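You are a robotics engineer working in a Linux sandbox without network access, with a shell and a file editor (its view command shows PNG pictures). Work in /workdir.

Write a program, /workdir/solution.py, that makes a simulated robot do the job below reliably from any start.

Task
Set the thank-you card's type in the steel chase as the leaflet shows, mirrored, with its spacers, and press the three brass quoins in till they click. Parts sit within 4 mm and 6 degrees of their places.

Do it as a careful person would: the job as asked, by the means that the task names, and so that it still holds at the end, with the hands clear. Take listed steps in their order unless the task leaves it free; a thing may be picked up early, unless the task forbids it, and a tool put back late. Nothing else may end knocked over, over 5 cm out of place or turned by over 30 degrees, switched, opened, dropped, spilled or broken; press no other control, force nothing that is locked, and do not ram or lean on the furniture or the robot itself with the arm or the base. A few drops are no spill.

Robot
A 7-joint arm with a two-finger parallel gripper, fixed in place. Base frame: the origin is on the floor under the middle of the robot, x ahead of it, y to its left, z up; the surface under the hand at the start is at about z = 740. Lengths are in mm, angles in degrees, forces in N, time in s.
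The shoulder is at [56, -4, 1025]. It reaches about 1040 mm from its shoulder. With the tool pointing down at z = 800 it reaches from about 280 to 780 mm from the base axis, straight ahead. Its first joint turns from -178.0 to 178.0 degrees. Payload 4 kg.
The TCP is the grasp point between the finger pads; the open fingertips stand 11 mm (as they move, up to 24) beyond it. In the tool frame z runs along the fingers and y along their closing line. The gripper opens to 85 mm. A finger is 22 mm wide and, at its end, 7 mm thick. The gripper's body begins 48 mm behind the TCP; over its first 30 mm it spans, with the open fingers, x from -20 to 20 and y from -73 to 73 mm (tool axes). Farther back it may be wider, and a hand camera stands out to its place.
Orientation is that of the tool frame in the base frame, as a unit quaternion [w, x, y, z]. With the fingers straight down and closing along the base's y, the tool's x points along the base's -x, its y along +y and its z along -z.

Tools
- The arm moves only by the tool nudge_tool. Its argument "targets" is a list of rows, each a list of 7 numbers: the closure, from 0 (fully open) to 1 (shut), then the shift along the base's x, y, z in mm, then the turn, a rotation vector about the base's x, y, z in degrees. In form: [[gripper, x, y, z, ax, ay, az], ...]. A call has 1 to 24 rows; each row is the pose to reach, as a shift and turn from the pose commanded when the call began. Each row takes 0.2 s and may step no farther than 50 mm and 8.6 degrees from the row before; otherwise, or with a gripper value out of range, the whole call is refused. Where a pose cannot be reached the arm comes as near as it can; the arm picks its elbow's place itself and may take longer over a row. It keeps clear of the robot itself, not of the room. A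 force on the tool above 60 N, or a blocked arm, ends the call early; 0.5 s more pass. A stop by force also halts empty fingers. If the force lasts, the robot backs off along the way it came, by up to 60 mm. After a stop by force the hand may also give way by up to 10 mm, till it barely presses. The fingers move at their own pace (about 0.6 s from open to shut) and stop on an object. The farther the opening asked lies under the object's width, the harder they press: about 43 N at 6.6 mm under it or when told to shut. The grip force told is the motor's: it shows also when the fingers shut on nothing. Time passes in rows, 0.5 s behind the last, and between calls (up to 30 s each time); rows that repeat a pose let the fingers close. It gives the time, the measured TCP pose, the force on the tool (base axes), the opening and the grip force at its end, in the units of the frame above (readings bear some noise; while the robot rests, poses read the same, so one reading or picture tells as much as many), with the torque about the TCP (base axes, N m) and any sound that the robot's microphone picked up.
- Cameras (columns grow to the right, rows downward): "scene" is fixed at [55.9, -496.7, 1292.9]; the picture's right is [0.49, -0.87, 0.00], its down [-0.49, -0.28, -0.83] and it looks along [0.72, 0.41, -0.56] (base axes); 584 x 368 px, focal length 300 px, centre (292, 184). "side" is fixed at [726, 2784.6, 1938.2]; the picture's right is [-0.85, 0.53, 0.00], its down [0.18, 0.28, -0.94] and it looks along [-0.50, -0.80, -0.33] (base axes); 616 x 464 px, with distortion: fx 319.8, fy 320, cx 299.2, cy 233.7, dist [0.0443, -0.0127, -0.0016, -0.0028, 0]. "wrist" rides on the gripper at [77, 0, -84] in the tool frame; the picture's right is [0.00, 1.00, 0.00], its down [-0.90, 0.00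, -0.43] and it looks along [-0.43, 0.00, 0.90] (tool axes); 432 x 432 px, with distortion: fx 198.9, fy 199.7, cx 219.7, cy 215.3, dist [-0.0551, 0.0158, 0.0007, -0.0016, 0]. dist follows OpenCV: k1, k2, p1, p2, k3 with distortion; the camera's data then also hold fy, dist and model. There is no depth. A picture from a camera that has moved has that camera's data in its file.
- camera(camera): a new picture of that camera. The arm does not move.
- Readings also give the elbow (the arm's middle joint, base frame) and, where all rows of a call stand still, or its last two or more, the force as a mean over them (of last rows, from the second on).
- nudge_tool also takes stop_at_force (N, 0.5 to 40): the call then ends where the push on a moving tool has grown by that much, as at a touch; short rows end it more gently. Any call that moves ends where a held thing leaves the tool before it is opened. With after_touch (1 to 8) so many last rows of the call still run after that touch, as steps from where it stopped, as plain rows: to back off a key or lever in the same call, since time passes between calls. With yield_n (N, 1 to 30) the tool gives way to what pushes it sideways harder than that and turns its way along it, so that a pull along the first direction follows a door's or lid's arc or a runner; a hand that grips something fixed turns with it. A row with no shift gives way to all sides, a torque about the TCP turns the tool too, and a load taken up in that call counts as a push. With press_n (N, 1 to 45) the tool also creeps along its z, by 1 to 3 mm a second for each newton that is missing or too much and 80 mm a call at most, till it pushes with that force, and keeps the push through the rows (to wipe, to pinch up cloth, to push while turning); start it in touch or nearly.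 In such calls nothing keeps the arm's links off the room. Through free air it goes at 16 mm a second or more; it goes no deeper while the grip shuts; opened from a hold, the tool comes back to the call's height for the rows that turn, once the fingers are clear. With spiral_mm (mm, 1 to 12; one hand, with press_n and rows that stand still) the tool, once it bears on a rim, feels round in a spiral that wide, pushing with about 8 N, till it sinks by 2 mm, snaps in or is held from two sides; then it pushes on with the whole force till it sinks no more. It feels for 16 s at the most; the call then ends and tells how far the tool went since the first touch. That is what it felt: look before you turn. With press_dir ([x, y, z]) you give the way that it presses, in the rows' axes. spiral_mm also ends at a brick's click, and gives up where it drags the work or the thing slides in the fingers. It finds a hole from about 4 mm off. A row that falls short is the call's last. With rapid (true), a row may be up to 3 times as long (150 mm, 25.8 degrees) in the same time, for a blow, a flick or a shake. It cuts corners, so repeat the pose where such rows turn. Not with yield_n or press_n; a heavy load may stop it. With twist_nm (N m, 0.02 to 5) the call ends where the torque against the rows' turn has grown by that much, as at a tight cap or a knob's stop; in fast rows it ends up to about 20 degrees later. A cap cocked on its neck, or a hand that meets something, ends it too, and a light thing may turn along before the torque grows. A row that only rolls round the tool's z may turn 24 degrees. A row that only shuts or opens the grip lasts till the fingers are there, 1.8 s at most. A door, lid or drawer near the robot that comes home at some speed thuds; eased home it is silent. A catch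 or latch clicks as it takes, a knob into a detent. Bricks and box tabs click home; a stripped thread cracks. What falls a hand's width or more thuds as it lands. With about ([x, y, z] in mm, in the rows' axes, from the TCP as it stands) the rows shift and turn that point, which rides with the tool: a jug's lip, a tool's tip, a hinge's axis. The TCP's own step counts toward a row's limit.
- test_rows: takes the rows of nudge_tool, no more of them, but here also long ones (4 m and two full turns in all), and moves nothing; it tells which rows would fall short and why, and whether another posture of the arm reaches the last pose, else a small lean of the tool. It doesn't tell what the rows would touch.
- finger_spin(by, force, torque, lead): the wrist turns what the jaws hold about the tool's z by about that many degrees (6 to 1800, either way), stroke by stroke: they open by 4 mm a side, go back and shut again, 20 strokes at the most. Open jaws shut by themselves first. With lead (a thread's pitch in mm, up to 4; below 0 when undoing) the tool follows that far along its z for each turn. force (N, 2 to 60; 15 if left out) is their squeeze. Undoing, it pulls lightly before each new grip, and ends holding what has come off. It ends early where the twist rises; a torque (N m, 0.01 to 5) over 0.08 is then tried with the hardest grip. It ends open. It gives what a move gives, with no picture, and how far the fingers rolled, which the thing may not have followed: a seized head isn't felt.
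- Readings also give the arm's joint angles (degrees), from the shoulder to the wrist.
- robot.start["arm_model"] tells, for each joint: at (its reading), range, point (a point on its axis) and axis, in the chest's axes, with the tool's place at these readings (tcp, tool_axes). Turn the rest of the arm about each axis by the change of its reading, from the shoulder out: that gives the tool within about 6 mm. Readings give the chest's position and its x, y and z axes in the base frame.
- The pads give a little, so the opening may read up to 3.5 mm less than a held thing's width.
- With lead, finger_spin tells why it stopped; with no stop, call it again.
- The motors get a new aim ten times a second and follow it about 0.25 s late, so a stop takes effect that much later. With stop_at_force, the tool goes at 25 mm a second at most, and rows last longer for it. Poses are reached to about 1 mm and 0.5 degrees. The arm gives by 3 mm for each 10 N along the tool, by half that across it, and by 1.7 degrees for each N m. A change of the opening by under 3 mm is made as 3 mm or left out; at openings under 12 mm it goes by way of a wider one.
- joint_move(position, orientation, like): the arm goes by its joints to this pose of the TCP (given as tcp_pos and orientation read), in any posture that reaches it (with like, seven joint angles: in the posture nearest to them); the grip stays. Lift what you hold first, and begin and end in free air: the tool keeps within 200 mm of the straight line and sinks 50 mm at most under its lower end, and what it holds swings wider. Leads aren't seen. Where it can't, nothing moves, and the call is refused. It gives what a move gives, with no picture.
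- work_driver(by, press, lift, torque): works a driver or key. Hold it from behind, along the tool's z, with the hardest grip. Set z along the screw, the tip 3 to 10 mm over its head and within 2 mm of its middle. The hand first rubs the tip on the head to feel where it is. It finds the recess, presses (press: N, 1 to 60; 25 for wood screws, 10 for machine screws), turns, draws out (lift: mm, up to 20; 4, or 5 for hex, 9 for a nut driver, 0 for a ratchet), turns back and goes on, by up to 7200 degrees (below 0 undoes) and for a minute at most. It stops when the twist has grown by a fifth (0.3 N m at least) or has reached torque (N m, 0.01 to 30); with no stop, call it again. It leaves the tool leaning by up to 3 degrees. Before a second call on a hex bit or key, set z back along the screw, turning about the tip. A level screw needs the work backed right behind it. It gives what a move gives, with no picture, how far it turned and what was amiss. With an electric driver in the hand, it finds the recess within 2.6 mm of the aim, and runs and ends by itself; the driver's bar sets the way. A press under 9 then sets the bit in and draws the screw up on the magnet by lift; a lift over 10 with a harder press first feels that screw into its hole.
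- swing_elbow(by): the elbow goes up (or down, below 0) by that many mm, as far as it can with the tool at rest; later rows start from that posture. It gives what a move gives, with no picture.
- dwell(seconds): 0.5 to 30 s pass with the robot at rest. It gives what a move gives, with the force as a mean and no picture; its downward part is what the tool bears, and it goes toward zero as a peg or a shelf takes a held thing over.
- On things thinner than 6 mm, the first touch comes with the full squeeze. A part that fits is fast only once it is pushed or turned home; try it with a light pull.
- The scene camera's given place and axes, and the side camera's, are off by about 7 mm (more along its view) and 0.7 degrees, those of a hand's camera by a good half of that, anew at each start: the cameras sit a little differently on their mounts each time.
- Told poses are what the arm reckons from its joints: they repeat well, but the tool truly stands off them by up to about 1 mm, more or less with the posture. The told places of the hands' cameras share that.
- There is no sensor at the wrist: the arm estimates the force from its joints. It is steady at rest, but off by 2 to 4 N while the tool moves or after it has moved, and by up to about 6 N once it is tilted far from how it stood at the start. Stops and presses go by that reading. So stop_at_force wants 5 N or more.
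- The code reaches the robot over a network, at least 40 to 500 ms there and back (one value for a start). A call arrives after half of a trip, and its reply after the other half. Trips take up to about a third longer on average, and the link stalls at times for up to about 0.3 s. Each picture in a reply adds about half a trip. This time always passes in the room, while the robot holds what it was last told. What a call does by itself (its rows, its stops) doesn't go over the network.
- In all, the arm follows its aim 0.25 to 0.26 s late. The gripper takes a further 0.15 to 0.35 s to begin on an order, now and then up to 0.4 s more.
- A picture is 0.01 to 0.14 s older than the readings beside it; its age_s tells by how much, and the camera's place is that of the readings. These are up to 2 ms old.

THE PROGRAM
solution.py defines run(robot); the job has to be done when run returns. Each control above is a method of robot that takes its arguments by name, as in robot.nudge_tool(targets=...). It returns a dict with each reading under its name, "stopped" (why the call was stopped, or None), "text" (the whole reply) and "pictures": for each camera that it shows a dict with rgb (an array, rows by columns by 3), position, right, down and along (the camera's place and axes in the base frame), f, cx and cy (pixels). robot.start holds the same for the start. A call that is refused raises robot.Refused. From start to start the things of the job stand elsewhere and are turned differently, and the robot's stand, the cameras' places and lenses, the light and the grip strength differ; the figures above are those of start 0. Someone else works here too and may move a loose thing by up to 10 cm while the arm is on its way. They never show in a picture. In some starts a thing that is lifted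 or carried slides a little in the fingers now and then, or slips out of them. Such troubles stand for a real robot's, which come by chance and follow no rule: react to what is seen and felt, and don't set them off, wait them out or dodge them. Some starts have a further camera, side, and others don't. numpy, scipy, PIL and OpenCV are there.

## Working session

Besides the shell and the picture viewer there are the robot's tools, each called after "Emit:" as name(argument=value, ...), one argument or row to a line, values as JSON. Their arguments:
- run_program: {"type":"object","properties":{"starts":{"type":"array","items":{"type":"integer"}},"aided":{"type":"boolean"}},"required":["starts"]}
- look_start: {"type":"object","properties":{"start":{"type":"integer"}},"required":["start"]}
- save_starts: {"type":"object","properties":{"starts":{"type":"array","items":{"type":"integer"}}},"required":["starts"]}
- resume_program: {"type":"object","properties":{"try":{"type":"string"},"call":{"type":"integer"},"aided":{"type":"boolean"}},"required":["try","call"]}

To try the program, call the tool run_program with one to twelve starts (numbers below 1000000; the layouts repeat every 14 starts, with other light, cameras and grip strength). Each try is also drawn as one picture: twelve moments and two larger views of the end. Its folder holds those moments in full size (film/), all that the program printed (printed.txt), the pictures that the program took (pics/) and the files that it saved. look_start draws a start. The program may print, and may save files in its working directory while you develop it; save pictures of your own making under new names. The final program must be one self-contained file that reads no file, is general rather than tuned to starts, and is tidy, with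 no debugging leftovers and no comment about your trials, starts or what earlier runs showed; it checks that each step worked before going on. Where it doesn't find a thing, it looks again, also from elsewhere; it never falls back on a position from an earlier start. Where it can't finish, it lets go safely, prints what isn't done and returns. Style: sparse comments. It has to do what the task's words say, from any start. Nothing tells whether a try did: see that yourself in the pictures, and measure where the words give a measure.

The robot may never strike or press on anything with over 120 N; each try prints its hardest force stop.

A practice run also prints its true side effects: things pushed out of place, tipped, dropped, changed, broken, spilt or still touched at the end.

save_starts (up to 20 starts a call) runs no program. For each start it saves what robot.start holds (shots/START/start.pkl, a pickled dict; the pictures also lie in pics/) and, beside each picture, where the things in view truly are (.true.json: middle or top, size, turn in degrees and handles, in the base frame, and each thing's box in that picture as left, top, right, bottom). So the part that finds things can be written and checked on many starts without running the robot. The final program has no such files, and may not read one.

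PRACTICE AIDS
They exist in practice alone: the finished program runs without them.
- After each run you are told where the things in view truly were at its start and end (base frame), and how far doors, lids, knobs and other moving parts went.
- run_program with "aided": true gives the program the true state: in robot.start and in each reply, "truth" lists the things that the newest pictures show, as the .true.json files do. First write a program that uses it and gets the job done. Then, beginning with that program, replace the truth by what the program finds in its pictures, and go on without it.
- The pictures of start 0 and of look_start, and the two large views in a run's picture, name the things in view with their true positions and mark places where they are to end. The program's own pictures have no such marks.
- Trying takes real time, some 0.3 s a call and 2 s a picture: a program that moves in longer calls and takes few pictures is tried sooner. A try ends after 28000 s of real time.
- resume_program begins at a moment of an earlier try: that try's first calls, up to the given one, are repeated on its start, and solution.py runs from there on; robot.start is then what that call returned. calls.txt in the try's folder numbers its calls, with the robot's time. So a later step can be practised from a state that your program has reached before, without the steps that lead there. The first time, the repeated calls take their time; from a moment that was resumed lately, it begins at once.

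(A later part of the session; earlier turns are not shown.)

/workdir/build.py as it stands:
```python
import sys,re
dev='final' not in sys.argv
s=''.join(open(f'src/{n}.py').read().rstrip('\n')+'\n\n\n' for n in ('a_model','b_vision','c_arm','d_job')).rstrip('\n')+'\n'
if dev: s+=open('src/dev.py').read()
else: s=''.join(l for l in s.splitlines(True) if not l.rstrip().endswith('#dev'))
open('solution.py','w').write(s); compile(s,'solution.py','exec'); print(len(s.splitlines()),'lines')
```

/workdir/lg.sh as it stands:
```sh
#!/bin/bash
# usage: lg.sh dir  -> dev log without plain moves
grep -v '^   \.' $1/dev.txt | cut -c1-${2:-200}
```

```bash
cd /workdir && sed -n 1,330p src/d_job.py
```

```text
# ---------------------------------------------------------------- the job

TABLE = 740.0
CARRY = 36.0            # how far above the table the fingertips or a carried part travel
SQUEEZE = 8.0
FINGER_GAP = 9.5
SURVEY = ((410, 8, (0, 30, 60)), (590, 15, (52, 26, 0)), (730, 35, (-14, -40)), (590, 15, (-52, -26)), (410, 8, (-60, -30)))


@dataclass
class Grasp:
    part: Part          # as it will lie between the closed fingers
    pose: np.ndarray
    width: float
    opening: float
    cost: float
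    exact: bool = False   # fit for setting the part in the chase


def setting_grip(kind):
    """The width that is gripped, and the tool's pose in the part's frame: the fingertips stay above the rim."""
    width, tips = {"type": (kind.size[1], 15.8), "spacer": (kind.size[1], 9.0), "quoin": (KNOB[1], 16.4)}[kind.family]
    return width, hand_at(tips * UP, hand(0), fingertip(width) * UP)


class Job:
    def __init__(self, robot):
        self.arm = Arm(robot)
        self.mount, self.table = np.zeros(6), TABLE
        self.chase = self.mat = None
        self.loose, self.unexplained, self.filled = [], [], []
        self.held = None    # a Part in the tool frame
        self.held_at = None
        self.surveys = 0

    # ------------------------------------------------------------ looking

    def look(self):
        return View(self.arm.picture(), max(self.arm.width, 0), self.mount)

    def travel(self, goal):
        lowest = fingertip(0) + 10
        if self.held:
            lowest = -(self.held.corners(0) @ self.arm.aim[2, :3]).min()
        self.arm.travel(goal, self.table + CARRY + lowest)

    def camera_over(self, point, height, heading, tilt):
        return hand_at([point[0], point[1], self.table + height], hand(heading, tilt), CAMERA_AT)

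    def survey(self):
        arm, views = self.arm, []
        arm.opening = 14
        offset = (0, 9, -9)[self.surveys % 3]
        self.surveys += 1
        for radius, tilt, bearings in SURVEY:
            for bearing in np.array(bearings) + offset:
                self.travel(self.camera_over(arm.spot(radius, bearing, 0), 300, bearing, tilt))
                views.append(self.look())
        return views

    def chase_views(self, chase):
        bearing, views = self.arm.polar(chase[:3, 3])[1], []
        for roll, tilt, height in ((-110, 10, 230), (-40, 0, 180), (20, 20, 260), (110, 5, 200)):
            pose = self.camera_over(chase[:3, 3], height, bearing + roll, tilt)
            while self.arm.stretch(pose) > WRIST_REACH[1]:
                pose = shifted(pose, -10 * along(bearing))
            self.travel(pose)
            views.append(self.look())
        return views

    def touch_floor(self):
        arm = self.arm
        above = hand_at(apply(self.chase, (FLOOR + 8) * UP), hand(arm.polar(self.chase[:3, 3])[1]), fingertip(arm.opening) * UP)
        self.travel(above)
        touched = arm.move(shifted(above, -16 * UP), step=1, stop_at_force=5)
        floor = arm.pose[2, 3] - fingertip(arm.opening)
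        arm.go(shifted(above, 30 * UP))
        if not touched or abs(floor - FLOOR - self.chase[2, 3]) > 5:
            raise Setback("the chase's floor is not where it seemed")
        return floor

    def take_bearings(self):
        """Finds the chase, the camera's true place, the table's height and the loose parts."""
        survey = self.survey()
        rough = search_chase(survey, self.table)
        if rough is None:
            raise Setback("no chase in sight")
        views = self.chase_views(rough)
        self.chase, mount, share = max((calibrate(views, rough @ flat(0, 0, 0, a), self.mount) for a in (0, 180)),
                                       key=lambda result: result[2])
        log("chase", self.chase[:3, 3], yaw_of(self.chase), mount, share)  #dev
        if share < 0.85:
            raise Setback("the chase does not match")
        self.table = self.touch_floor() - FLOOR
        self.chase, self.mount, _ = calibrate(views, self.chase, mount, self.table, (2, 1.5))
        log("chase", self.chase[:3, 3], yaw_of(self.chase), self.mount, self.table)  #dev
        self.take_stock_of([View(v.picture, self.arm.width, self.mount) for v in survey])

    def take_stock_of(self, survey):
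        self.mat = Mat(survey, self.table)
        self.mat.discount([Part(CHASE, self.chase)])
        self.loose, self.unexplained = [], []
        for view in survey:
            self.take_stock(view)
        self.mat.discount(self.loose)
        log_stock(self)  #dev

    def take_stock(self, view):
        """Brings the list of loose parts up to date, and returns those that this view shows."""
        chase = Part(CHASE, self.chase)
        found, unexplained = find_parts(view, self.table, lambda p: self.mat.holds(p) & (chase.gap_to(p) > 6))

        def gone(point):
            pixels = view.project(point + grid([-4, 0, 4], [-4, 0, 4], [0]))
            return np.linalg.norm(point - view.eye) < 400 and (view.read("clear", pixels) > 0).all() and is_mat(view, pixels).all()

        self.loose = [p for p in self.loose if not gone(p.at + 8 * UP)]
        for part in found:
            rivals = [p for p in self.loose if p.gap_to(part.at) < 5 or part.gap_to(p.at) < 5]
            if part.distance < 260 or all(p.score - p.distance / 2000 < part.score - part.distance / 2000 for p in rivals):
                self.loose = [p for p in self.loose if p not in rivals] + [part]
        spots = [s for s in self.unexplained if not gone(s)] + unexplained
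        self.unexplained = [s for s in spots if all(p.gap_to(s) > 14 for p in self.loose)]
        return found

    def look_at(self, point, distance=230):
        bearing = self.arm.polar(point)[1]
        poses = []
        for tilt in (15, 30, 45, 58):
            for roll in (0, -40, 40):
                rotation = hand(bearing + roll, tilt)
                poses.append(hand_at(point, rotation, CAMERA_AT + distance * (CAMERA_AXES[2] - 0.2 * CAMERA_AXES[1])))
        for pose in poses:
            if self.arm.reaches(pose) and self.room(apply(pose, hand_shape(14))) > 5:
                self.arm.opening = 14
                self.travel(pose)
                return self.take_stock(self.look())
        return []

    def find(self, kind):
        """The known parts of a kind; with none known, it looks closer at odd spots and then all round again."""
        for again in range(3):
            if again:
                self.take_stock_of(self.survey())
            for _ in range(12):
                parts = [p for p in self.loose if p.kind is kind]
                if parts:
                    return parts
                if not self.unexplained:
                    break
                spot = max(self.unexplained, key=lambda s: self.mat.read(self.mat.to_tall, s))
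                self.look_at(spot)
                self.unexplained = [s for s in self.unexplained if np.linalg.norm(s - spot) > 40]
        raise Setback(f"no {kind.name} in sight")

    def follow_chase(self, view):
        chase, share = fit_chase(view, self.chase, self.filled)
        log("follow", apply(inverse(self.chase), chase[:3, 3]), yaw_of(inverse(self.chase) @ chase), share)  #dev
        if share < 0.6:
            raise Setback("the chase has moved")
        self.chase = chase

    # ------------------------------------------------------------ planning

    def room(self, points, but=None):
        """The least horizontal gap between points and whatever stands as high as they do."""
        heights = points[:, 2] - self.table
        if heights.min() < 1:
            return -np.inf
        gaps = [self.mat.read(self.mat.to_tall, points[heights < 280]).min(initial=100)]
        for thing in (*self.loose, Part(CHASE, self.chase)):
            if thing is not but:
                gaps.append(thing.gap_to(points[heights < thing.kind.height + 2]).min(initial=100))
        gaps += [min((spot - p)[:2] @ (spot - p)[:2] for p in points[heights < 25]) ** 0.5 - 20
                 for spot in self.unexplained if heights.min() < 25 and (but is None or but.gap_to(spot) > 30)]
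        return min(gaps)

    def seats(self, slot, in_part):
        """The slot's poses, half turns included, that the hand can reach with this hold on the part."""
        poses = [slot.pose @ flat(0, 0, 0, a) for a in range(0, 360, slot.kind.period)]
        poses = [p for p in poses if self.arm.reaches(self.chase @ shifted(p, 35 * UP) @ in_part)]
        return sorted(poses, key=lambda p: abs(self.arm.roll(self.chase @ p @ in_part)))

    def exact_grasps(self, part, slot):
        width, grip = setting_grip(part.kind)
        for half_turn in (0, 180):
            in_part = flat(0, 0, 0, half_turn) @ grip
            pose, seats = part.pose @ in_part, self.seats(slot, in_part)
            if seats and self.arm.reaches(pose) and self.arm.reaches(shifted(pose, 75 * UP)):
                rolls = abs(self.arm.roll(pose)), abs(self.arm.roll(self.chase @ seats[0] @ in_part))
                for spare in (14, 8):
                    yield Grasp(part, pose, width, width + spare, max(rolls) / 20 + (14 - spare) / 2, True)

    def rough_grasps(self, part):
        """Deep grips, tilted and askew as far parts need them; the closing fingers square the part."""
        for axis in range(0, 360, 90):
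            length, width = part.kind.size[:2] if axis % 180 == 0 else part.kind.size[1::-1]
            offsets = (0, -30, 30, -55, 55) if length > 100 else (0,)
            for offset, tilt, skew in product(offsets, (0, 15, 25, 35, 43, 50, -15, -25), (0, -15, 15, -30, 30)):
                opening = width + 14 + abs(np.sin(np.radians(skew))) * (40 + width / 2)
                centre = part.pose @ flat(0, 0, 0, axis) @ flat(offset, 0, 0, skew)
                corner = [-11 * np.sign(tilt), 0, fingertip(width)]
                pose = centre @ hand_at(3 * UP, hand(0, tilt), corner)
                if opening <= OPEN and self.arm.reaches(pose):
                    squared = centre @ flat(-offset, 0, 0, -axis)
                    cost = 20 + abs(tilt) / 3 + abs(offset) / 7 + abs(skew) * length / 200 + abs(self.arm.roll(pose)) / 15
                    yield Grasp(Part(part.kind, squared), pose, width, opening, cost)

    def best_grasp(self, parts, slot):
        options = [(g, p) for p in parts for g in chain(self.exact_grasps(p, slot), self.rough_grasps(p))]
        best, best_cost = (None, parts[0]), 150
        for grasp, part in sorted(options, key=lambda option: option[0].cost):
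            if grasp.cost >= best_cost:
                break
            room = self.room(apply(grasp.pose, hand_shape(round(grasp.opening))), but=part)
            cost = grasp.cost + 2 * max(0, 6 - room) + 12 * max(0, 1.5 - room)
            if cost < best_cost:
                best, best_cost = (grasp, part), cost
        return best

    def free_spot(self, slot):
        """The tool's pose for laying the held part down where it can be taken again for its slot."""
        arm, kind = self.arm, self.held.kind
        now = arm.pose @ self.held.pose
        outline = polygon_edges(rectangle(*kind.size[:2]), 5, 10)[:, :3]
        options = []
        for radius, bearing, roll in product(range(380, 700, 30), range(-66, 67, 4), range(-120, 121, 40)):
            yaw = yaw_of(now) - yaw_of(arm.pose) + bearing + roll
            pose = flat(*arm.spot(radius, bearing, self.table), yaw)
            tool = pose @ inverse(self.held.pose)
            if arm.reaches(tool) and arm.stretch(tool) > 420:
                cost = np.linalg.norm(pose[:3, 3] - now[:3, 3]) / 30 + abs(roll - arm.roll(arm.pose)) / 10
                options.append((cost, pose, tool))
        best, best_cost = None, np.inf
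        for cost, pose, tool in sorted(options, key=lambda option: option[0]):
            if cost >= best_cost:
                break
            room = self.room(apply(pose, outline))
            grasps = [g for g in self.exact_grasps(Part(kind, pose), slot)] if room > 12 else []
            if grasps:
                room = min(room, 15 + self.room(apply(tool, hand_shape(round(arm.width + 14)))))
                cost += min(g.cost for g in grasps) + 3 * max(0, 32 - room)
                if cost < best_cost:
                    best, best_cost = tool, cost
        if best is None:
            raise Setback("no free spot on the mat")
        return best

    # ------------------------------------------------------------ fetching

    def sight(self, slot):
        """Brings the hand before a part for the slot, and plans the grasp from a picture taken there."""
        arm = self.arm
        for _ in range(6):
            grasp, part = self.best_grasp(self.find(slot.kind), slot)
            log_grasp(self, grasp, part)  #dev
            if grasp is None:
                self.rake(part)
                continue
            before = grasp.pose @ frame(-75 * UP)
            if np.linalg.norm(before[:3, 3] - arm.aim[:3, 3]) < 8 and angle_between(before, arm.aim) < 5 and part.distance < 260:
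                return grasp, part
            arm.opening = grasp.opening
            self.travel(before)
            if not any(p.gap_to(part.at) < 0 for p in self.take_stock(self.look())) and part in self.loose:
                self.loose.remove(part)
                self.unexplained.append(part.at + 15 * UP)
        raise Setback(f"no hold on the {slot.kind.name}")

    def pick(self, slot):
        arm = self.arm
        grasp, part = self.sight(slot)
        tips = apply(grasp.pose, grid([-11, 11], [0], [fingertip(grasp.width)]))[:, 2].min()
        arm.opening = grasp.opening
        arm.settle(shifted(grasp.pose, (self.table + 27 - tips) * UP))
        self.loose.remove(part)
        self.unexplained.append(part.at + 15 * UP)
        arm.go(grasp.pose, step=4, stop_at_force=7)
        if arm.pose[2, 3] > grasp.pose[2, 3] + 2.2:
            raise Setback("a finger came down on something")
        arm.grip(grasp.width - SQUEEZE)
        view = self.look()
        pose = fit_flat(view, part.kind, grasp.part.pose, (3, 2, 1.5) if grasp.exact else (12, 6, 3, 2), outline=False)
        score = judge(view, part.kind, pose, outline=False)
        log("gripped", apply(inverse(grasp.part.pose), pose[:3, 3]), yaw_of(inverse(grasp.part.pose) @ pose), score)  #dev
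        if abs(arm.width - grasp.width + 1) > 3.5 or score < 0.7:
            raise Setback(f"the fingers missed the {slot.kind.name}")
        self.held = Part(part.kind, inverse(arm.pose) @ pose)
        log("in hand", self.held.at, Rotation.from_matrix(self.held.pose[:3, :3] @ hand(0)).as_rotvec(degrees=True))  #dev
        self.held_at = self.held_pixels(view)[0]
        arm.go(shifted(arm.aim, CARRY * UP), step=15)
        self.check_grip(grasp.width)
        self.unexplained.pop()
        return grasp

    def held_pixels(self, view):
        """Where the held part's corners show, and how well it matches."""
        kind = self.held.kind
        part = Part(kind, fit_held(view, kind, self.arm.pose @ self.held.pose))
        return view.project(part.corners(kind.size[2])), judge(view, kind, part.pose, outline=False)

    def check_grip(self, width):
        if self.arm.width < width - 5:
            raise Setback(f"the {self.held.kind.name} slipped out")

    def lay_aside(self, slot):
        arm = self.arm
        tool = self.free_spot(slot)
        self.travel(shifted(tool, CARRY * UP))
        arm.move(shifted(tool, -1.5 * UP), step=4, stop_at_force=6)
        part = arm.pose @ self.held.pose
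        self.loose.append(Part(self.held.kind, flat(part[0, 3], part[1, 3], self.table, yaw_of(part)), 0.8, 300))
        self.release(14)

    def release(self, spare):
        arm = self.arm
        arm.grip(arm.width + spare)
        self.held = None
        arm.go(shifted(arm.aim, 30 * UP), step=10)

    def rake(self, part):
        """Draws a part that no grasp reaches nearer, with the fingertips behind it."""
        arm, options = self.arm, []
        length = part.kind.size[0]
        bearing = arm.polar(part.at)[1]
        for offset, swerve, tilt in product((0,) if length < 100 else (-55, 55), (0, -20, 20), (25, 35, 45, 52)):
            point = apply(part.pose, [offset, 0, 4])
            while part.gap_to(point) < 12 + 15 * np.tan(np.radians(tilt)):
                point += along(bearing + swerve)
            pose = hand_at(point, hand(bearing + swerve, tilt), [-11, 0, fingertip(14)])
```

```bash
cd /workdir && sed -n '330,$p' src/d_job.py
```

```text
            pose = hand_at(point, hand(bearing + swerve, tilt), [-11, 0, fingertip(14)])
            if arm.reaches(pose):
                room = self.room(apply(pose, hand_shape(14)), but=part)
                options.append((tilt + abs(swerve) / 2 - 4 * min(room, 10), room, pose))
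        if not options or min(options, key=lambda option: option[0])[1] < -10:
            raise Setback(f"the {part.kind.name} is out of reach")
        pose = min(options, key=lambda option: option[0])[2]
        arm.opening = 14
        self.travel(shifted(pose, CARRY * UP))
        self.loose.remove(part)
        self.unexplained.append(part.at + 15 * UP)
        arm.go(pose, step=5, stop_at_force=9)
        arm.move(shifted(pose, -110 * along(yaw_of(pose))), step=5, stop_at_force=12)
        arm.go(shifted(arm.aim, 5 * along(yaw_of(pose))), shifted(arm.aim, CARRY * UP), step=15)
        self.look_at(part.at - 40 * along(bearing))

    # ------------------------------------------------------------ setting

    def tool_for(self, pose):
        """The tool's pose that brings the held part to a pose in the chase, as far as the fingertips clear the rim."""
        tool = self.chase @ pose @ inverse(self.held.pose)
        tips = apply(tool, grid([-11, 11], [0], [fingertip(self.arm.width)]))[:, 2].min()
        return shifted(tool, max(0, self.table + RIM + 1.2 - tips) * UP)

    def hover(self, seat):
        """Checks the chase and the hold on the part just above its place. Tells whether the hold is still good."""
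        arm, kind = self.arm, self.held.kind
        width = arm.width
        self.travel(self.tool_for(shifted(seat, (CARRY - FLOOR) * UP)))
        self.check_grip(width)
        view = self.look()
        pixels, score = self.held_pixels(view)
        drift = np.linalg.norm(pixels - self.held_at, axis=1).max()
        log("held", kind.name, drift, score)  #dev
        view.hide(Part(kind, arm.pose @ self.held.pose))
        self.follow_chase(view)
        return score > 0.65 and drift < 2

    def lower(self, *poses):
        self.arm.go(*[self.tool_for(p) for p in poses], step=3, stop_at_force=9)

    def set_type(self, seat):
        entry = shifted(seat, [3, -3, 0.5])
        self.arm.settle(self.tool_for(shifted(entry, 25 * UP)))
        self.lower(entry)
        self.arm.go(self.tool_for(shifted(seat, [-1.2, 1.2, 0.5])), step=2)
        log_tool(self, seat)  #dev
        self.arm.go(self.tool_for(shifted(seat, [-0.2, 0.2, 0.3])))
        self.release(6)

    def set_spacer(self, slot, seat):
        upright = slot.yaw == 90
        outward = np.array([1.0, 0, 0]) if upright else np.array([0, -1.0, 0])
        entry = shifted(seat, (FINGER_GAP if slot.beside_type else 4) * outward)
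        if upright:
            # It is nearly as long as the chase: one end goes in first and finds the wall.
            end = np.array([entry[0, 3], slot.y + slot.kind.size[0] / 2, FLOOR])

            def tipped(forward, height, angle):
                return frame(end + [0, forward, height], turn("x", -angle)) @ frame(-end) @ entry

            self.arm.settle(self.tool_for(tipped(-3, 20, 3)))
            self.lower(tipped(-3, 11.5, 3))
            self.arm.go(self.tool_for(tipped(1.6, 11.5, 3)), step=2)
            log_tool(self, seat)  #dev
            self.lower(tipped(1.3, 11.5, 0), tipped(0.3, 9, 0), entry)
        else:
            self.arm.settle(self.tool_for(shifted(entry, [3, 0, 20])))
            self.lower(shifted(entry, [3, 0, 0]))
            self.arm.go(self.tool_for(shifted(entry, [-1, 0, 0])), step=2)
        log_tool(self, seat)  #dev
        if not slot.beside_type:
            self.arm.go(self.tool_for(shifted(seat, -1.2 * outward - [0 if upright else 0.8, 0, 0])), step=2)
            log_tool(self, seat)  #dev
            self.arm.go(self.tool_for(seat))
        self.release(4.5)
        if slot.beside_type:
            self.push_home(slot, FINGER_GAP)

    def push_home(self, slot, gap):
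        """Pushes a spacer towards the type with one fingertip, which comes down in line with a notch."""
        arm = self.arm
        upright = slot.yaw == 90
        outward = np.array([1.0, 0, 0]) if upright else np.array([0, -1.0, 0])
        heading = yaw_of(self.chase) + slot.yaw
        side = 1 if abs(wrap(heading - arm.polar(self.chase[:3, 3])[1])) < 90 else -1
        rotation = hand(heading + 90 - 90 * side, lean=10 * side)
        arm.opening = OPEN
        for x, y in [(slot.x, SIDE_NOTCH)] if upright else [(x, slot.y) for x in FOOT_NOTCHES]:
            face = np.array([x, y, RIM - 3.5]) + slot.kind.size[1] / 2 * outward

            def tip_at(away, height=0.0):
                point = apply(self.chase, face + away * outward + height * UP)
                return hand_at(point, rotation, [0, side * OPEN / 2, fingertip(OPEN)])

            self.travel(tip_at(gap + 2.5, 30))
            arm.settle(tip_at(gap + 2.5, 8))
            arm.go(tip_at(gap + 2.5), step=2, stop_at_force=9)
            arm.go(tip_at(-4.5), tip_at(-4.5), step=3)
            left = (apply(inverse(self.chase) @ arm.pose, [0, side * OPEN / 2, fingertip(OPEN)]) - face) @ outward
            log("pushed", left, arm.state["wrist_force"])  #dev
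            arm.go(tip_at(2), tip_at(2, 15), step=5)

    def set_quoin(self, seat):
        arm = self.arm
        arm.settle(self.tool_for(shifted(seat, 18 * UP)))
        arm.clicked = False
        arm.move(self.tool_for(seat), step=2, stop_at_force=9)
        log_tool(self, seat)  #dev
        arm.run([arm.aim] * 15, press_n=35)
        arm.aim = arm.pose
        log_tool(self, seat)  #dev
        log("clicked", arm.clicked)  #dev
        self.release(8)

    def inspect(self, slots):
        arm = self.arm
        middle = self.chase @ frame(np.mean([s.pose[:3, 3] for s in slots], 0))
        self.travel(hand_at(middle[:3, 3], hand(yaw_of(arm.aim)), [20, 0, 120]))
        view = self.look()
        self.follow_chase(view)
        for slot in slots:
            pose = fit_flat(view, slot.kind, self.chase @ slot.pose, outline=False)
            error = inverse(self.chase @ slot.pose) @ pose
            log("inspect", slot.kind.name, error[:2, 3], yaw_of(error), judge(view, slot.kind, pose, outline=False))  #dev

    def fill(self, slot):
        for _ in range(4):
            grasp = self.pick(slot)
            seats = self.seats(slot, inverse(self.held.pose))
            if grasp.exact and seats and self.hover(seats[0]):
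                break
            self.lay_aside(slot)
        else:
            raise Setback(f"no steady hold on the {slot.kind.name}")
        if slot.kind.family == "type":
            self.set_type(seats[0])
        elif slot.kind.family == "spacer":
            self.set_spacer(slot, seats[0])
        else:
            self.set_quoin(seats[0])
        self.filled.append(slot)
        self.inspect([slot])

    def recover(self, slot):
        """Frees the hand after a setback."""
        arm = self.arm
        if self.held and arm.width > arm.opening + 3:
            arm.move(shifted(arm.aim, 20 * UP), step=10)
            self.lay_aside(slot)
            return
        self.held = None
        if arm.width > arm.opening + 3:
            arm.grip(arm.width + 10)
        arm.move(shifted(arm.aim, 40 * UP), step=10)

    def work(self):
        self.arm.unwind(frame(self.arm.spot(390, 0, self.table + 260), hand(0, 10)))
        self.take_bearings()
        for slot in FORM:
            log("=====", slot.kind.name)  #dev
            for attempt in range(2):
                try:
                    self.fill(slot)
                    break
                except Setback as setback:
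                    log("SETBACK", setback)  #dev
                    print("setback", slot.kind.name, setback)  #dev
                    if attempt == 1:
                        raise
                    self.recover(slot)
        self.inspect(FORM)


def run(robot):
    job = Job(robot)
    try:
        job.work()
    except Setback as setback:
        print("Not done:", setback)
        log("setback", setback)  #dev
```

```bash
cd /workdir && ls runs runs/011_start0 runs/011_start0/film && ./lg.sh runs/011_start0 220 && grep -n -B3 -A3 "left the tool" runs/011_start0/dev.txt | cut -c1-260
```

```text
runs:
002_start1
003_start0
004_start0
005_start0
006_start0
007_start1
007_start2
007_start3
007_start4
007_start5
007_start6
007_start7
008_start0
009_start0
010_start0
011_start0

runs/011_start0:
calls.txt
dev.txt
film
film.png
mat1.png
mat2.png
mat3.png
mat4.png
pics
printed.txt
solution.py

runs/011_start0/film:
00_0s.png
01_27s.png
02_62s.png
03_115s.png
04_148s.png
05_190s.png
06_260s.png
07_348s.png
08_434s.png
09_536s.png
10_724s.png
11_864s.png
unwind [450.5 -0.3 1000.2] [-18.5 8.4 -20.8 108 4.2 54.1 -4.1] None
chase [446.37 35.18 740.98] -40.24 [3.87 0.5 0.88 -0.02 -0.44 0.15] 0.99
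chase [446.39 35.18 740.24] -40.22 [3.9 0.12 1.55 0.02 -0.44 0.16] 740.24
stock 17 ['heart(471,318,144;0.98)', 'T(560,489,-45;0.98)', 'O(751,172,72;0.97)', 'H(625,246,72;0.96)', 'heart(732,280,91;0.98)', 'N(620,375,169;0.97)', 'wide dark spa(751,-139,110;1.00)', 'Y(660,-96,156;0.98)', 'A(696,7
===== wide dark spacer
grasp wide dark spacer [750.96 -139.05] 110.07 score 1 exact True cost 2.93 tilt 0 roll -58.55 skew 0 open 39 room 12.79
grasp wide dark spacer [749.71 -139.91] 110.3 score 1 exact True cost 2.91 tilt 0 roll -58.24 skew 0 open 39 room 12.79
gripped [0.04 0.52 0] 0.12 0.76
in hand [-0.42 0.37 32.37] [0.05 -0.25 179.95]
held wide dark spacer 1.55 0.79
follow [0.51 0.01 0] 0.01 1
part at [4.56 1.2 15.37] [-3.2 0.27 -0.05] F [-2.04 -1.46 1.2]
part at [4.27 0.5 7.1] [0.03 0.16 -0.04] F [-1.63 0.07 -0.3]
part at [-0.69 0.46 6.8] [0.08 0.01 -0.04] F [1.46 1.37 -1.2]
follow [-0.55 0.34 0] 0.01 1
inspect wide dark spacer [-0.01 -0.64] 0.26 1
===== wide pale spacer
grasp wide pale spacer [547.57 -510.36] 148.17 score 1 exact True cost 2.6 tilt 0 roll 14.47 skew 0 open 48 room 43.94
grasp wide pale spacer [547.03 -510.82] 148.13 score 1 exact True cost 2.6 tilt 0 roll 14.49 skew 0 open 48 room 43.94
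gripped [0.05 0.87 0] 0.11 1
in hand [0.03 0.9 32.36] [-0.12 0.22 179.61]
held wide pale spacer 2.67 0.93
follow [0.26 -0.92 0] -0.07 0.97
SETBACK the arm stopped: stopped in row 5: the held thing left the tool; the commanded pose is now the measured one
stock 16 ['heart(471,318,144;0.98)', 'wide pale spa(554,202,162;1.00)', 'H(625,246,72;0.97)', 'heart(732,280,91;0.98)', 'N(620,374,169;0.97)', 'T(560,488,-45;0.98)', 'A(696,74,-14;0.98)', 'K(762,80,94;0.97)', 'O(750,171,
grasp wide pale spacer [553.66 201.6] 162.15 score 1 exact True cost 2.6 tilt 0 roll -40.06 skew 0 open 48 room 25.16
grasp wide pale spacer [553.26 201.3] 162.11 score 1 exact True cost 2.6 tilt 0 roll -40.08 skew 0 open 48 room 25.15
gripped [0.21 1.19 0] 0.31 1
in hand [-1.09 0.97 32.46] [0.06 0.36 179.97]
held wide pale spacer 0.83 0.94
follow [-0.09 0.14 0] 0.03 0.98
part at [-0.04 -3.41 6.69] [0.15 -0.39 0.13] F [-0.13 0.15 0.3]
part at [-0.48 -0.55 7.29] [-0 -0.32 0.02] F [0.58 -2.39 0.3]
follow [0.39 0.39 0] -0.06 0.99
inspect wide pale spacer [0.3 -0.35] 0.24 1
===== K
grasp K [762.38 79.74] 93.67 score 0.97 exact False cost 28.52 tilt 25 roll -2.81 skew 0 open 42 room 8
grasp K [762.36 78.49] 93.22 score 0.95 exact False cost 28.54 tilt 25 roll -3.16 skew 0 open 42 room 8
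gripped [-0.52 0.49 0] -0.29 0.76
in hand [-12.94 0.67 25.82] [19.61 -19.52 -88.32]
grasp K [739.59 -23.37] 88 score 0.8 exact True cost 4.5 tilt 0 roll 89.97 skew 0 open 56 room 24
grasp K [740.78 -23.28] 88.46 score 0.96 exact True cost 4.52 tilt 0 roll 90.42 skew 0 open 56 room 20
gripped [0.38 -1.42 0] 0.32 0.93
in hand [0.42 0.76 37.96] [-0.08 -0.08 -0.07]
held K 0.6 0.8
follow [-0.31 -0.3 0] -0.04 1
part at [-0.58 0.16 0.4] [-0.22 -0.21 -0.19] F [1.14 -2.58 -0.5]
follow [-0.01 0.49 0] 0.09 1
inspect K [0.83 0.19] 0.11 0.95
===== N
grasp N [619.05 374.41] 169.48 score 0.97 exact True cost 2.62 tilt 0 roll -44.32 skew 0 open 56 room 59.15
grasp N [619.85 373.79] 168.94 score 0.95 exact True cost 2.62 tilt 0 roll -44.78 skew 0 open 56 room 55.15
gripped [0.19 0.77 0] 0.37 0.79
in hand [-0.11 0.65 37.66] [-0.36 0.03 179.78]
held N 0.24 0.75
follow [-0.14 -0.24 0] -0.08 1
part at [-0.59 -0.22 0.6] [-0.12 -0.17 -0.06] F [1.19 -3.72 0]
follow [0.03 0.24 0] 0.06 1
inspect N [0.09 0.18] -0.39 0.94
===== A
grasp A [696.2 73.41] -14.13 score 0.98 exact True cost 2.44 tilt 0 roll -20.71 skew 0 open 56 room 28
grasp A [695.88 73.51] -14.08 score 0.97 exact True cost 2.44 tilt 0 roll -20.67 skew 0 open 56 room 28
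gripped [-0.02 -0.96 0] -0.11 0.83
in hand [0.19 0.89 38.16] [-0.09 0.24 0.05]
held A 0.52 0.78
follow [-0.1 -0.51 0] 0.03 0.99
part at [-0.58 -0.12 0.21] [-0.34 -0.21 -0.2] F [0.95 -2.21 0.7]
follow [0.02 0.09 0] 0 1
inspect A [-0.16 0.34] 0.05 0.96
===== H
grasp H [625.41 244.88] 71.89 score 0.97 exact True cost 2.42 tilt 0 roll 48.47 skew 0 open 56 room 49.16
grasp H [624.84 245.2] 71.91 score 0.97 exact True cost 2.42 tilt 0 roll 48.45 skew 0 open 56 room 49.34
gripped [-0.22 -0.46 0] -0 0.88
in hand [-0.45 0.66 38.37] [0.13 -0.19 -0.14]
held H 0.63 0.79
follow [-0.43 -0.07 0] 0 0.99
part at [-0.02 -0.31 0.31] [-0.4 -0.01 -0.01] F [0.43 -2.52 -0.1]
follow [0.4 0.33 0] -0.02 0.99
inspect H [0.12 0.19] -0.17 0.93
===== T
grasp T [559.58 487.73] -45.47 score 0.98 exact True cost 4.49 tilt 0 roll -89.78 skew 0 open 56 room 84.79
grasp T [560.37 487.66] -45.24 score 0.97 exact True cost 4.48 tilt 0 roll -89.5 skew 0 open 56 room 84.79
gripped [-0.38 -0.3 0] 0.21 0.92
in hand [-0.45 0.52 38.16] [-0.04 -0.11 -0.51]
SETBACK the arm stopped: stopped in row 4: the held thing left the tool; the commanded pose is now the measured one
stock 11 ['heart(472,318,144;0.98)', 'U(785,380,-133;0.97)', 'O(750,171,72;0.98)', 'heart(731,280,91;0.98)', 'narrow dark s(592,-192,4;0.99)', 'Y(659,-96,156;0.94)', 'quoin(783,-365,46;0.94)', 'quoin(876,-251,13;0.94)', 
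stock 10 ['heart(471,318,144;0.98)', 'O(751,172,71;0.98)', 'heart(732,280,91;0.98)', 'Y(660,-96,156;0.98)', 'quoin(783,-365,46;0.96)', 'quoin(877,-251,12;0.95)', 'quoin(694,-453,138;0.94)', 'narrow pale s(554,-357,158;1.
SETBACK no T in sight
setback no T in sight
65-   . 155.5 1  [487.6 90.3 808.6] err [0.4 0.1 -0.4] 0.16 F [-1.2 -0.3 -0.2] w 34 42.5 j [6 36 -8 107 7 38 -59] 
66-held wide pale spacer 2.67 0.93
67-follow [0.26 -0.92 0] -0.07 0.97
68:   . 158.6 5  [551.5 199.3 808.6] err [-0.6 -0 0.2] 0.26 F [0.2 -1.2 -0.5] w 23.2 0 j [14 45 -14 87 13 49 -50] stopped in row 5: the held thing left the tool; the commanded pose is now the measured one
69:SETBACK the arm stopped: stopped in row 5: the held thing left the tool; the commanded pose is now the measured one
70-   . 160.6 5  [550.9 199.3 848.8] err [0.4 0.2 0.4] 0 F [-1.1 -0.6 -0.4] w 26 0.1 j [14 42 -14 85 12 55 -50] 
71-   . 163.5 10  [693.9 333.1 868.6] err [0 0.2 -0.3] 0.3 F [-0.9 -0.3 -1.4] w 14.1 0 j [16 48 -21 78 32 29 -23] 
72-   . 169.4 11  [753.2 133.2 868.6] err [0.5 0.4 -0.5] 0.34 F [-0.6 -1.2 0.9] w 14.1 0.1 j [0 47 -19 80 30 27 -23] 
--
242-gripped [-0.38 -0.3 0] 0.21 0.92
243-in hand [-0.45 0.52 38.16] [-0.04 -0.11 -0.51]
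244-   . 501.6 3  [560.4 487.7 814.1] err [-0.5 0.1 -0.2] 0.32 F [-1.8 0.9 -0.9] w 42 41.6 j [36 72 -37 32 35 82 -101] 
245:   . 503.4 14  [510.1 20.3 814.4] err [7.9 375.6 0.4] 4.26 F [-1 0.3 -0.3] w 34 0 j [22 60 -42 66 39 68 -109] stopped in row 4: the held thing left the tool; the commanded pose is now the measured one
246:SETBACK the arm stopped: stopped in row 4: the held thing left the tool; the commanded pose is now the measured one
247-   . 505.3 5  [518 395.9 854.8] err [0 0.3 0] 0 F [-0.7 0.7 -1.4] w 34 0 j [23 57 -43 64 37 72 -108] 
248-   . 508.9 13  [697.2 335.6 868.6] err [-0.3 0.4 -1] 0.3 F [-2.1 -0.2 -0.3] w 14.1 0.1 j [4 57 -51 77 68 43 -44] 
249-   . 514.5 10  [746.9 120.9 868.6] err [0.2 -0.7 -0.2] 0.36 F [-1.2 -0.7 0.3] w 14.1 0.2 j [-15 54 -48 82 66 39 -46] 
```

View /workdir/start0/pics/000_scene.png

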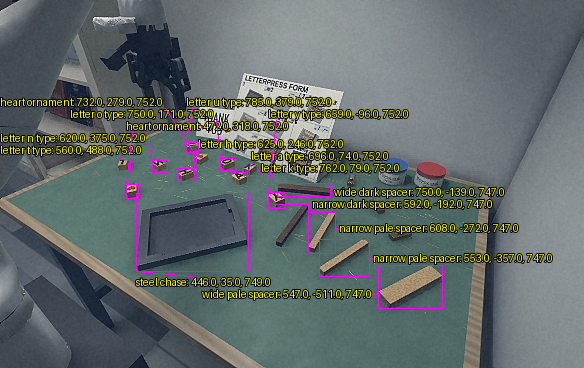

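```bash
cd /workdir && sed -i 's/for attempt in range(2):/for attempt in range(3):/; s/if attempt == 1:/if attempt == 2:/' src/d_job.py && python3 build.py
```

```text
1363 lines
```

Emit:
run_program(
  starts=[3,5],
)

```text
start 3: the program ran to its end; ended at 342 s after 226 calls; force stops 0; side effects: none; picture: runs/012_start3/film.png
truly, at the start (base frame, mm): steel chase middle [452.0, -22.0, 749.0], turned -178.0 degrees; wide dark spacer middle [579.0, -302.0, 747.0], turned -11.0 degrees; narrow dark spacer middle [712.0, -150.0, 747.0], turned 3.0 degrees; wide pale spacer middle [771.0, -400.0, 747.0], turned 33.0 degrees; letter t type middle [754.0, 112.0, 752.0], turned 108.0 degrees; letter h type middle [599.0, 272.0, 752.0], turned -109.0 degrees; letter a type middle [801.0, -3.0, 752.0], turned 140.0 degrees; letter n type middle [788.0, 180.0, 752.0], turned -151.0 degrees; letter k type middle [510.0, 161.0, 752.0], turned -83.0 degrees; narrow pale spacer middle [607.0, -216.0, 747.0], turned 9.0 degrees; heart ornament middle [582.0, 156.0, 752.0], turned -58.0 degrees; letter y type middle [585.0, 437.0, 752.0], turned 122.0 degrees; letter o type middle [443.0, 374.0, 752.0], turned 93.0 degrees; letter u type middle [440.0, 472.0, 752.0], turned 68.0 degrees; heart ornament middle [414.0, 273.0, 752.0], turned -152.0 degrees; narrow pale spacer middle [590.0, -400.0, 747.0], turned 8.0 degrees
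truly, at the end (base frame, mm): steel chase middle [452.0, -22.0, 749.0], turned -178.0 degrees; wide dark spacer middle [425.0, -244.0, 747.0], turned -114.0 degrees; narrow dark spacer middle [712.0, -150.0, 747.0], turned 3.0 degrees; wide pale spacer middle [771.0, -400.0, 747.0], turned 33.0 degrees; letter t type middle [754.0, 112.0, 752.0], turned 108.0 degrees; letter h type middle [599.0, 272.0, 752.0], turned -109.0 degrees; letter a type middle [801.0, -3.0, 752.0], turned 140.0 degrees; letter n type middle [788.0, 180.0, 752.0], turned -151.0 degrees; letter k type middle [510.0, 161.0, 752.0], turned -83.0 degrees; narrow pale spacer middle [607.0, -216.0, 747.0], turned 9.0 degrees; heart ornament middle [582.0, 156.0, 752.0], turned -58.0 degrees; letter y type middle [585.0, 437.0, 752.0], turned 122.0 degrees; letter o type middle [443.0, 374.0, 752.0], turned 93.0 degrees; letter u type middle [440.0, 472.0, 752.0], turned 68.0 degrees; heart ornament middle [414.0, 273.0, 752.0], turned -152.0 degrees; narrow pale spacer middle [590.0, -400.0, 747.0], turned 8.0 degrees
setback wide dark spacer no steady hold on the wide dark spacer
setback wide dark spacer no steady hold on the wide dark spacer
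setback wide dark spacer no steady hold on the wide dark spacer
Not done: no steady hold on the wide dark spacer

start 5: the program ran to its end; ended at 185 s after 103 calls; force stops 0; side effects: wj spacer head is still touched; picture: runs/012_start5/film.png
truly, at the start (base frame, mm): steel chase middle [636.0, 14.0, 749.0], turned -84.0 degrees; wide dark spacer middle [618.0, -292.0, 747.0], turned 1.0 degrees; narrow dark spacer middle [695.0, -237.0, 747.0], turned -171.0 degrees; wide pale spacer middle [570.0, -485.0, 747.0], turned -165.0 degrees; letter t type middle [721.0, 204.0, 752.0], turned 44.0 degrees; letter h type middle [621.0, 419.0, 752.0], turned 137.0 degrees; letter a type middle [582.0, 303.0, 752.0], turned 23.0 degrees; letter n type middle [448.0, 28.0, 752.0], turned -33.0 degrees; letter k type middle [725.0, 270.0, 752.0], turned -142.0 degrees; narrow pale spacer middle [385.0, -28.0, 747.0], turned -82.0 degrees; heart ornament middle [372.0, 205.0, 752.0], turned 13.0 degrees; letter y type middle [684.0, 349.0, 752.0], turned -8.0 degrees; letter o type middle [627.0, 208.0, 752.0], turned -176.0 degrees; letter u type middle [440.0, 93.0, 752.0], turned 87.0 degrees; heart ornament middle [357.0, 369.0, 752.0], turned -101.0 degrees; narrow pale spacer middle [493.0, -362.0, 747.0], turned -24.0 degrees
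truly, at the end (base frame, mm): steel chase middle [636.0, 14.0, 749.0], turned -84.0 degrees; wide dark spacer middle [628.0, 105.0, 751.0], turned 6.0 degrees; narrow dark spacer middle [695.0, -237.0, 747.0], turned -171.0 degrees; wide pale spacer middle [467.0, -165.0, 747.0], turned 78.0 degrees; letter t type middle [721.0, 204.0, 752.0], turned 44.0 degrees; letter h type middle [621.0, 419.0, 752.0], turned 137.0 degrees; letter a type middle [582.0, 303.0, 752.0], turned 23.0 degrees; letter n type middle [448.0, 28.0, 752.0], turned -33.0 degrees; letter k type middle [725.0, 270.0, 752.0], turned -142.0 degrees; narrow pale spacer middle [385.0, -28.0, 747.0], turned -82.0 degrees; heart ornament middle [372.0, 205.0, 752.0], turned 13.0 degrees; letter y type middle [684.0, 349.0, 752.0], turned -8.0 degrees; letter o type middle [627.0, 208.0, 752.0], turned -176.0 degrees; letter u type middle [440.0, 93.0, 752.0], turned 87.0 degrees; heart ornament middle [357.0, 369.0, 752.0], turned -101.0 degrees; narrow pale spacer middle [493.0, -362.0, 747.0], turned -24.0 degrees
setback wide pale spacer the fingers missed the wide pale spacer
setback wide pale spacer the fingers missed the wide pale spacer
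setback wide pale spacer the fingers missed the wide pale spacer
Not done: the fingers missed the wide pale spacer
```

```bash
cd /workdir && ./lg.sh runs/012_start3 200 | head -50; echo; ./lg.sh runs/012_start5 200
```

```text
unwind [450.2 0.7 1000.2] [-13.8 7.9 -15.6 108.2 3 54.1 -2.9] None
chase [452.23 -22.35 741.03] -177.97 [2.48 1.48 2.45 -0.1 -0.1 -0.32] 1
chase [452.24 -22.34 740.54] -177.96 [2.53 1.15 2.85 -0.06 -0.09 -0.3] 740.54
stock 18 ['heart(583,156,-59;0.98)', 'K(511,162,-83;0.97)', 'O(444,374,93;0.98)', 'heart(414,274,-152;0.98)', 'Y(586,437,122;0.98)', 'U(441,472,68;0.96)', 'quoin(669,19,10;0.96)', 'N(789,180,29;0.97)'
===== wide dark spacer
grasp wide dark spacer [580.15 -302.72] 169.43 score 1 exact True cost 4.28 tilt 0 roll 19.65 skew 0 open 39 room 38.4
grasp wide dark spacer [579.83 -303.1] 169.36 score 1 exact True cost 4.28 tilt 0 roll 19.63 skew 0 open 39 room 38.72
gripped [0.25 0.57 0] -0.03 0.79
in hand [0.11 0.71 32.46] [-0 -0 -179.77]
held wide dark spacer 2.32 0.46
follow [0.14 -0.17 0] 0.02 0.98
grasp wide dark spacer [424.74 -246.17] 65.69 score 0.8 exact True cost 4.28 tilt 0 roll -80.27 skew 0 open 39 room 77.4
grasp wide dark spacer [425.52 -246.25] 65.83 score 1 exact True cost 4.28 tilt 0 roll -80.19 skew 0 open 39 room 76.62
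gripped [-0.12 0.38 0] 0.02 0.77
in hand [-0 -0.03 32.06] [-0 -0 -179.93]
held wide dark spacer 0.28 0.54
follow [0.14 0.23 0] -0.05 0.97
grasp wide dark spacer [424.63 -245.61] 66 score 0.8 exact True cost 4.28 tilt 0 roll -80.01 skew 0 open 39 room 77.37
grasp wide dark spacer [424.81 -245.51] 66.03 score 1 exact True cost 4.28 tilt 0 roll -80.01 skew 0 open 39 room 77.18
gripped [-0.08 0.67 0] 0.01 0.75
in hand [-0.16 0.28 32.56] [0.15 0.1 179.97]
held wide dark spacer 0.6 0.55
follow [0.05 -0.17 0] -0.02 0.95
grasp wide dark spacer [425.01 -245.94] 65.94 score 0.8 exact True cost 4.28 tilt 0 roll -80.06 skew 0 open 39 room 77.06
grasp wide dark spacer [425.39 -246.22] 65.82 score 1 exact True cost 4.28 tilt 0 roll -80.18 skew 0 open 39 room 76.74
gripped [0.24 0.26 0] 0.06 0.78
in hand [-0.19 0.04 32.36] [0.05 0.25 -179.96]
held wide dark spacer 0.33 0.51
follow [0.15 0.24 0] 0.08 0.98
SETBACK no steady hold on the wide dark spacer
grasp wide dark spacer [425.51 -245.75] 65.98 score 0.8 exact True cost 4.28 tilt 0 roll -80.09 skew 0 open 39 room 76.53
grasp wide dark spacer [425.39 -245.75] 66.04 score 1 exact True cost 4.28 tilt 0 roll -80.02 skew 0 open 39 room 76.64
gripped [0.12 0.62 0] -0 0.78
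in hand [-0.32 0.45 32.66] [0.15 0.1 179.98]
held wide dark spacer 0.68 0.5
follow [-0.06 -0.12 0] -0.05 0.98
grasp wide dark spacer [424.47 -245.38] 66.03 score 0.8 exact True cost 4.28 tilt 0 roll -79.99 skew 0 open 39 room 77.49
grasp wide dark spacer [425.17 -245.67] 66.02 score 1 exact True cost 4.28 tilt 0 roll -80.02 skew 0 open 39 room 76.85
gripped [-0.15 -0.19 0] 0.02 0.78
in hand [-0.23 0.18 32.36] [0.15 0.1 179.97]
held wide dark spacer 0.14 0.5
follow [-0.06 -0.01 0] 0.07 0.97
grasp wide dark spacer [425.19 -245.99] 65.79 score 0.8 exact True cost 4.28 tilt 0 roll -80.22 skew 0 open 39 room 76.91
grasp wide dark spacer [425.32 -246.36] 65.92 score 1 exact True cost 4.28 tilt 0 roll -80.07 skew 0 open 39 room 76.83
gripped [0.08 0.54 0] -0.02 0.75
in hand [-0.37 0.39 32.46] [0.15 0.1 179.86]
held wide dark spacer 0.4 0.55
follow [0.06 0.04 0] -0.06 0.98
grasp wide dark spacer [425.22 -245.68] 66.31 score 0.8 exact True cost 4.28 tilt 0 roll -79.74 skew 0 open 39 room 76.76
grasp wide dark spacer [425.67 -246.06] 66.26 score 1 exact True cost 4.28 tilt 0 roll -79.78 skew 0 open 39 room 76.38

unwind [450 0 1000.4] [-13.4 7.9 -15 108.2 2.9 54.1 -2.7] None
chase [635.58 14.77 741.23] -84.58 [0.42 -6.34 -8.16 0.31 0.58 0.24] 0.96
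chase [635.57 14.82 740.34] -84.64 [0.28 -6.91 -7.47 0.38 0.57 0.18] 740.34
stock 18 ['narrow pale s(386,-27,98;1.00)', 'U(441,95,86;0.96)', 'N(448,30,147;0.96)', 'heart(370,207,12;0.97)', 'heart(356,370,-101;0.97)', 'T(721,205,43;0.97)', 'O(626,210,3;0.96)', 'K(725,271,-142;
===== wide dark spacer
grasp wide dark spacer [619.5 -290.66] -178.85 score 1 exact True cost 4.43 tilt 0 roll 28.61 skew 0 open 33 room 4.57
grasp wide dark spacer [618.9 -291.74] -179.04 score 1 exact True cost 4.43 tilt 0 roll 28.53 skew 0 open 33 room 5.44
gripped [0.46 0.24 0] -0.38 0.8
in hand [-0.23 0.52 32.47] [-0.36 0.18 -179.66]
held wide dark spacer 1.56 0.74
follow [0.13 -0.24 0] -0.11 0.8
part at [4.32 0.4 14.86] [-3.1 0.14 0.14] F [0.88 -3.5 -1.7]
part at [3.27 -0.02 7.3] [-0.11 0.24 0.03] F [1.32 -0.92 0.3]
part at [0.38 -0.05 7.6] [-0.12 0.01 0.03] F [4.95 -0.76 -0.4]
follow [-1.68 0.44 0] 0.05 0.81
inspect wide dark spacer [-0.15 -2.14] -0 1
===== wide pale spacer
grasp wide pale spacer [570.34 -483.49] 14.78 score 1 exact True cost 4.35 tilt 0 roll 58.24 skew 0 open 48 room 52.55
grasp wide pale spacer [571.24 -484.51] 14.9 score 1 exact True cost 4.35 tilt 0 roll 58.37 skew 0 open 48 room 54.61
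gripped [-0.81 -0.28 0] -0.04 0.93
in hand [-1.08 0.36 31.76] [0.13 -0.1 0.31]
held wide pale spacer 2.64 0.89
follow [1.34 0.15 0] -0.16 1
grasp wide pale spacer [468.12 -164.71] -102.24 score 0.8 exact True cost 4.35 tilt 0 roll -80.25 skew 0 open 48 room 53.82
grasp wide pale spacer [468.11 -165.61] 77.88 score 1 exact True cost 4.35 tilt 0 roll -80.02 skew 0 open 48 room 54.46
gripped [-0.42 1.43 0] -0.11 0
SETBACK the fingers missed the wide pale spacer
grasp wide pale spacer [467.83 -165.32] 77.96 score 1 exact True cost 4.35 tilt 0 roll -79.97 skew 0 open 48 room 54.37
grasp wide pale spacer [467.48 -165.72] 77.84 score 1 exact True cost 4.35 tilt 0 roll -80.01 skew 0 open 48 room 54.96
gripped [0.85 1.1 0] -0.21 0
SETBACK the fingers missed the wide pale spacer
grasp wide pale spacer [467.63 -164.34] 78.03 score 1 exact True cost 4.35 tilt 0 roll -80 skew 0 open 48 room 53.72
grasp wide pale spacer [466.88 -165.05] 77.71 score 1 exact True cost 4.35 tilt 0 roll -80.2 skew 0 open 48 room 54.91
gripped [0.13 0.58 0] -0.15 0
SETBACK the fingers missed the wide pale spacer
setback the fingers missed the wide pale spacer
```

```bash
cd /workdir && ls -la --time-style=full-iso runs/012_start3 runs/012_start5 | head -40; ls runs/012_start5/pics | tr '\n' ' '; cat mont.py; cat runs/012_start5/calls.txt | cut -c1-80 | sed -n '28,70p'
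```

```text
runs/012_start3:
total 1324
drwxr-xr-x  4 agent agent    4096 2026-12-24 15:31:08.304716311 +0000 .
drwxr-xr-x 20 agent agent    4096 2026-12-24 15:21:08.096690995 +0000 ..
-rw-r--r--  1 agent agent    4832 1970-01-01 00:00:00.000000000 +0000 calls.txt
-rw-r--r--  1 agent agent   27345 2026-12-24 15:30:38.001036321 +0000 dev.txt
drwxr-xr-x  2 agent agent    4096 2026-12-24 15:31:08.280716310 +0000 film
-rw-r--r--  1 agent agent 1161196 1970-01-01 00:00:00.000000000 +0000 film.png
-rw-r--r--  1 agent agent   61492 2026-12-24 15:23:16.055399227 +0000 mat1.png
drwxr-xr-x  2 agent agent    4096 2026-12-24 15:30:23.238052202 +0000 pics
-rw-r--r--  1 agent agent     241 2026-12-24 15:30:38.001036321 +0000 printed.txt
-rw-r--r--  1 agent agent   63433 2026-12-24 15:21:08.101373847 +0000 solution.py

runs/012_start5:
total 1268
drwxr-xr-x  4 agent agent    4096 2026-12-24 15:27:05.052706051 +0000 .
drwxr-xr-x 20 agent agent    4096 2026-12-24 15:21:08.096690995 +0000 ..
-rw-r--r--  1 agent agent    2088 1970-01-01 00:00:00.000000000 +0000 calls.txt
-rw-r--r--  1 agent agent   11503 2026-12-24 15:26:32.836704692 +0000 dev.txt
drwxr-xr-x  2 agent agent    4096 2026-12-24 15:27:05.036706050 +0000 film
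-rw-r--r--  1 agent agent 1128947 1970-01-01 00:00:00.000000000 +0000 film.png
-rw-r--r--  1 agent agent   65149 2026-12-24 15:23:21.700017105 +0000 mat1.png
drwxr-xr-x  2 agent agent    4096 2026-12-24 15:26:32.824222717 +0000 pics
-rw-r--r--  1 agent agent     245 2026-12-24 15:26:32.836704692 +0000 printed.txt
-rw-r--r--  1 agent agent   63433 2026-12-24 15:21:06.158164087 +0000 solution.py
000_scene.json 000_scene.png 000_side.json 000_side.png 000_wrist.json 000_wrist.png 004_wrist.json 004_wrist.png 006_wrist.json 006_wrist.png 009_wrist.json 009_wrist.png 011_wrist.json 011_wrist.png 014_wrist.json 014_wrist.png 016_wrist.json 016_wrist.png 018_wrist.json 018_wrist.png 021_wrist.json 021_wrist.png 023_wrist.json 023_wrist.png 025_wrist.json 025_wrist.png 028_wrist.json 028_wrist.png 030_wrist.json 030_wrist.png 033_wrist.json 033_wrist.png 035_wrist.json 035_wrist.png 037_wrist.json 037_wrist.png 040_wrist.json 040_wrist.png 049_wrist.json 049_wrist.png 055_wrist.json 055_wrist.png 060_wrist.json 060_wrist.png 073_wrist.json 073_wrist.png 076_wrist.json 076_wrist.png 082_wrist.json 082_wrist.png 086_wrist.json 086_wrist.png 096_wrist.json 096_wrist.png 100_wrist.json 100_wrist.png 105_wrist.json 105_wrist.png 108_wrist.json 108_wrist.png 112_wrist.json 112_wrist.png 117_wrist.json 117_wrist.png 119_wrist.json 119_wrist.png 124_wrist.json 124_wrist.png import sys,cv2,numpy as np
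def mont(files,out,cols=3,scale=1.5,rot=False):
    ims=[cv2.imread(f) if isinstance(f,str) else f for f in files]
    ims=[cv2.resize(i[::-1,::-1] if rot else i,None,fx=scale,fy=scale,interpolation=cv2.INTER_CUBIC) for i in ims]
    h=max(i.shape[0] for i in ims); w=max(i.shape[1] for i in ims)
    ims=[cv2.copyMakeBorder(i,0,h-i.shape[0],0,w-i.shape[1],0) for i in ims]
    while len(ims)%cols: ims.append(np.zeros_like(ims[0]))
    cv2.imwrite(out,np.vstack([np.hstack(ims[i:i+cols]) for i in range(0,len(ims),cols)]))
if __name__=='__main__':
    mont(sys.argv[5:],sys.argv[1],int(sys.argv[2]),float(sys.argv[3]),int(sys.argv[4]))
28 41.2 s nudge_tool
29 41.2 s camera
30 43.5 s nudge_tool
31 43.6 s camera
32 46.6 s nudge_tool
33 46.6 s camera
34 50.4 s nudge_tool
35 51.2 s nudge_tool
36 54.3 s nudge_tool
37 55.8 s nudge_tool
38 87.1 s nudge_tool
39 90.2 s nudge_tool
40 90.3 s camera
41 93.4 s nudge_tool
42 94.2 s nudge_tool
43 95.7 s nudge_tool
44 97.1 s nudge_tool
45 97.2 s camera
46 98.6 s nudge_tool
47 102.1 s nudge_tool
48 102.9 s nudge_tool
49 102.9 s camera
50 103.9 s nudge_tool
51 104.7 s nudge_tool
52 105.9 s nudge_tool
53 107.0 s nudge_tool
54 109.3 s nudge_tool
55 110.5 s nudge_tool
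56 111.3 s nudge_tool
57 112.5 s nudge_tool
58 113.8 s nudge_tool
59 114.8 s nudge_tool
60 114.9 s camera
61 119.2 s nudge_tool
62 119.2 s camera
63 121.5 s nudge_tool
64 122.2 s nudge_tool
65 123.8 s nudge_tool
66 125.6 s nudge_tool
67 125.6 s camera
68 126.9 s nudge_tool
69 130.9 s nudge_tool
70 131.7 s nudge_tool
```

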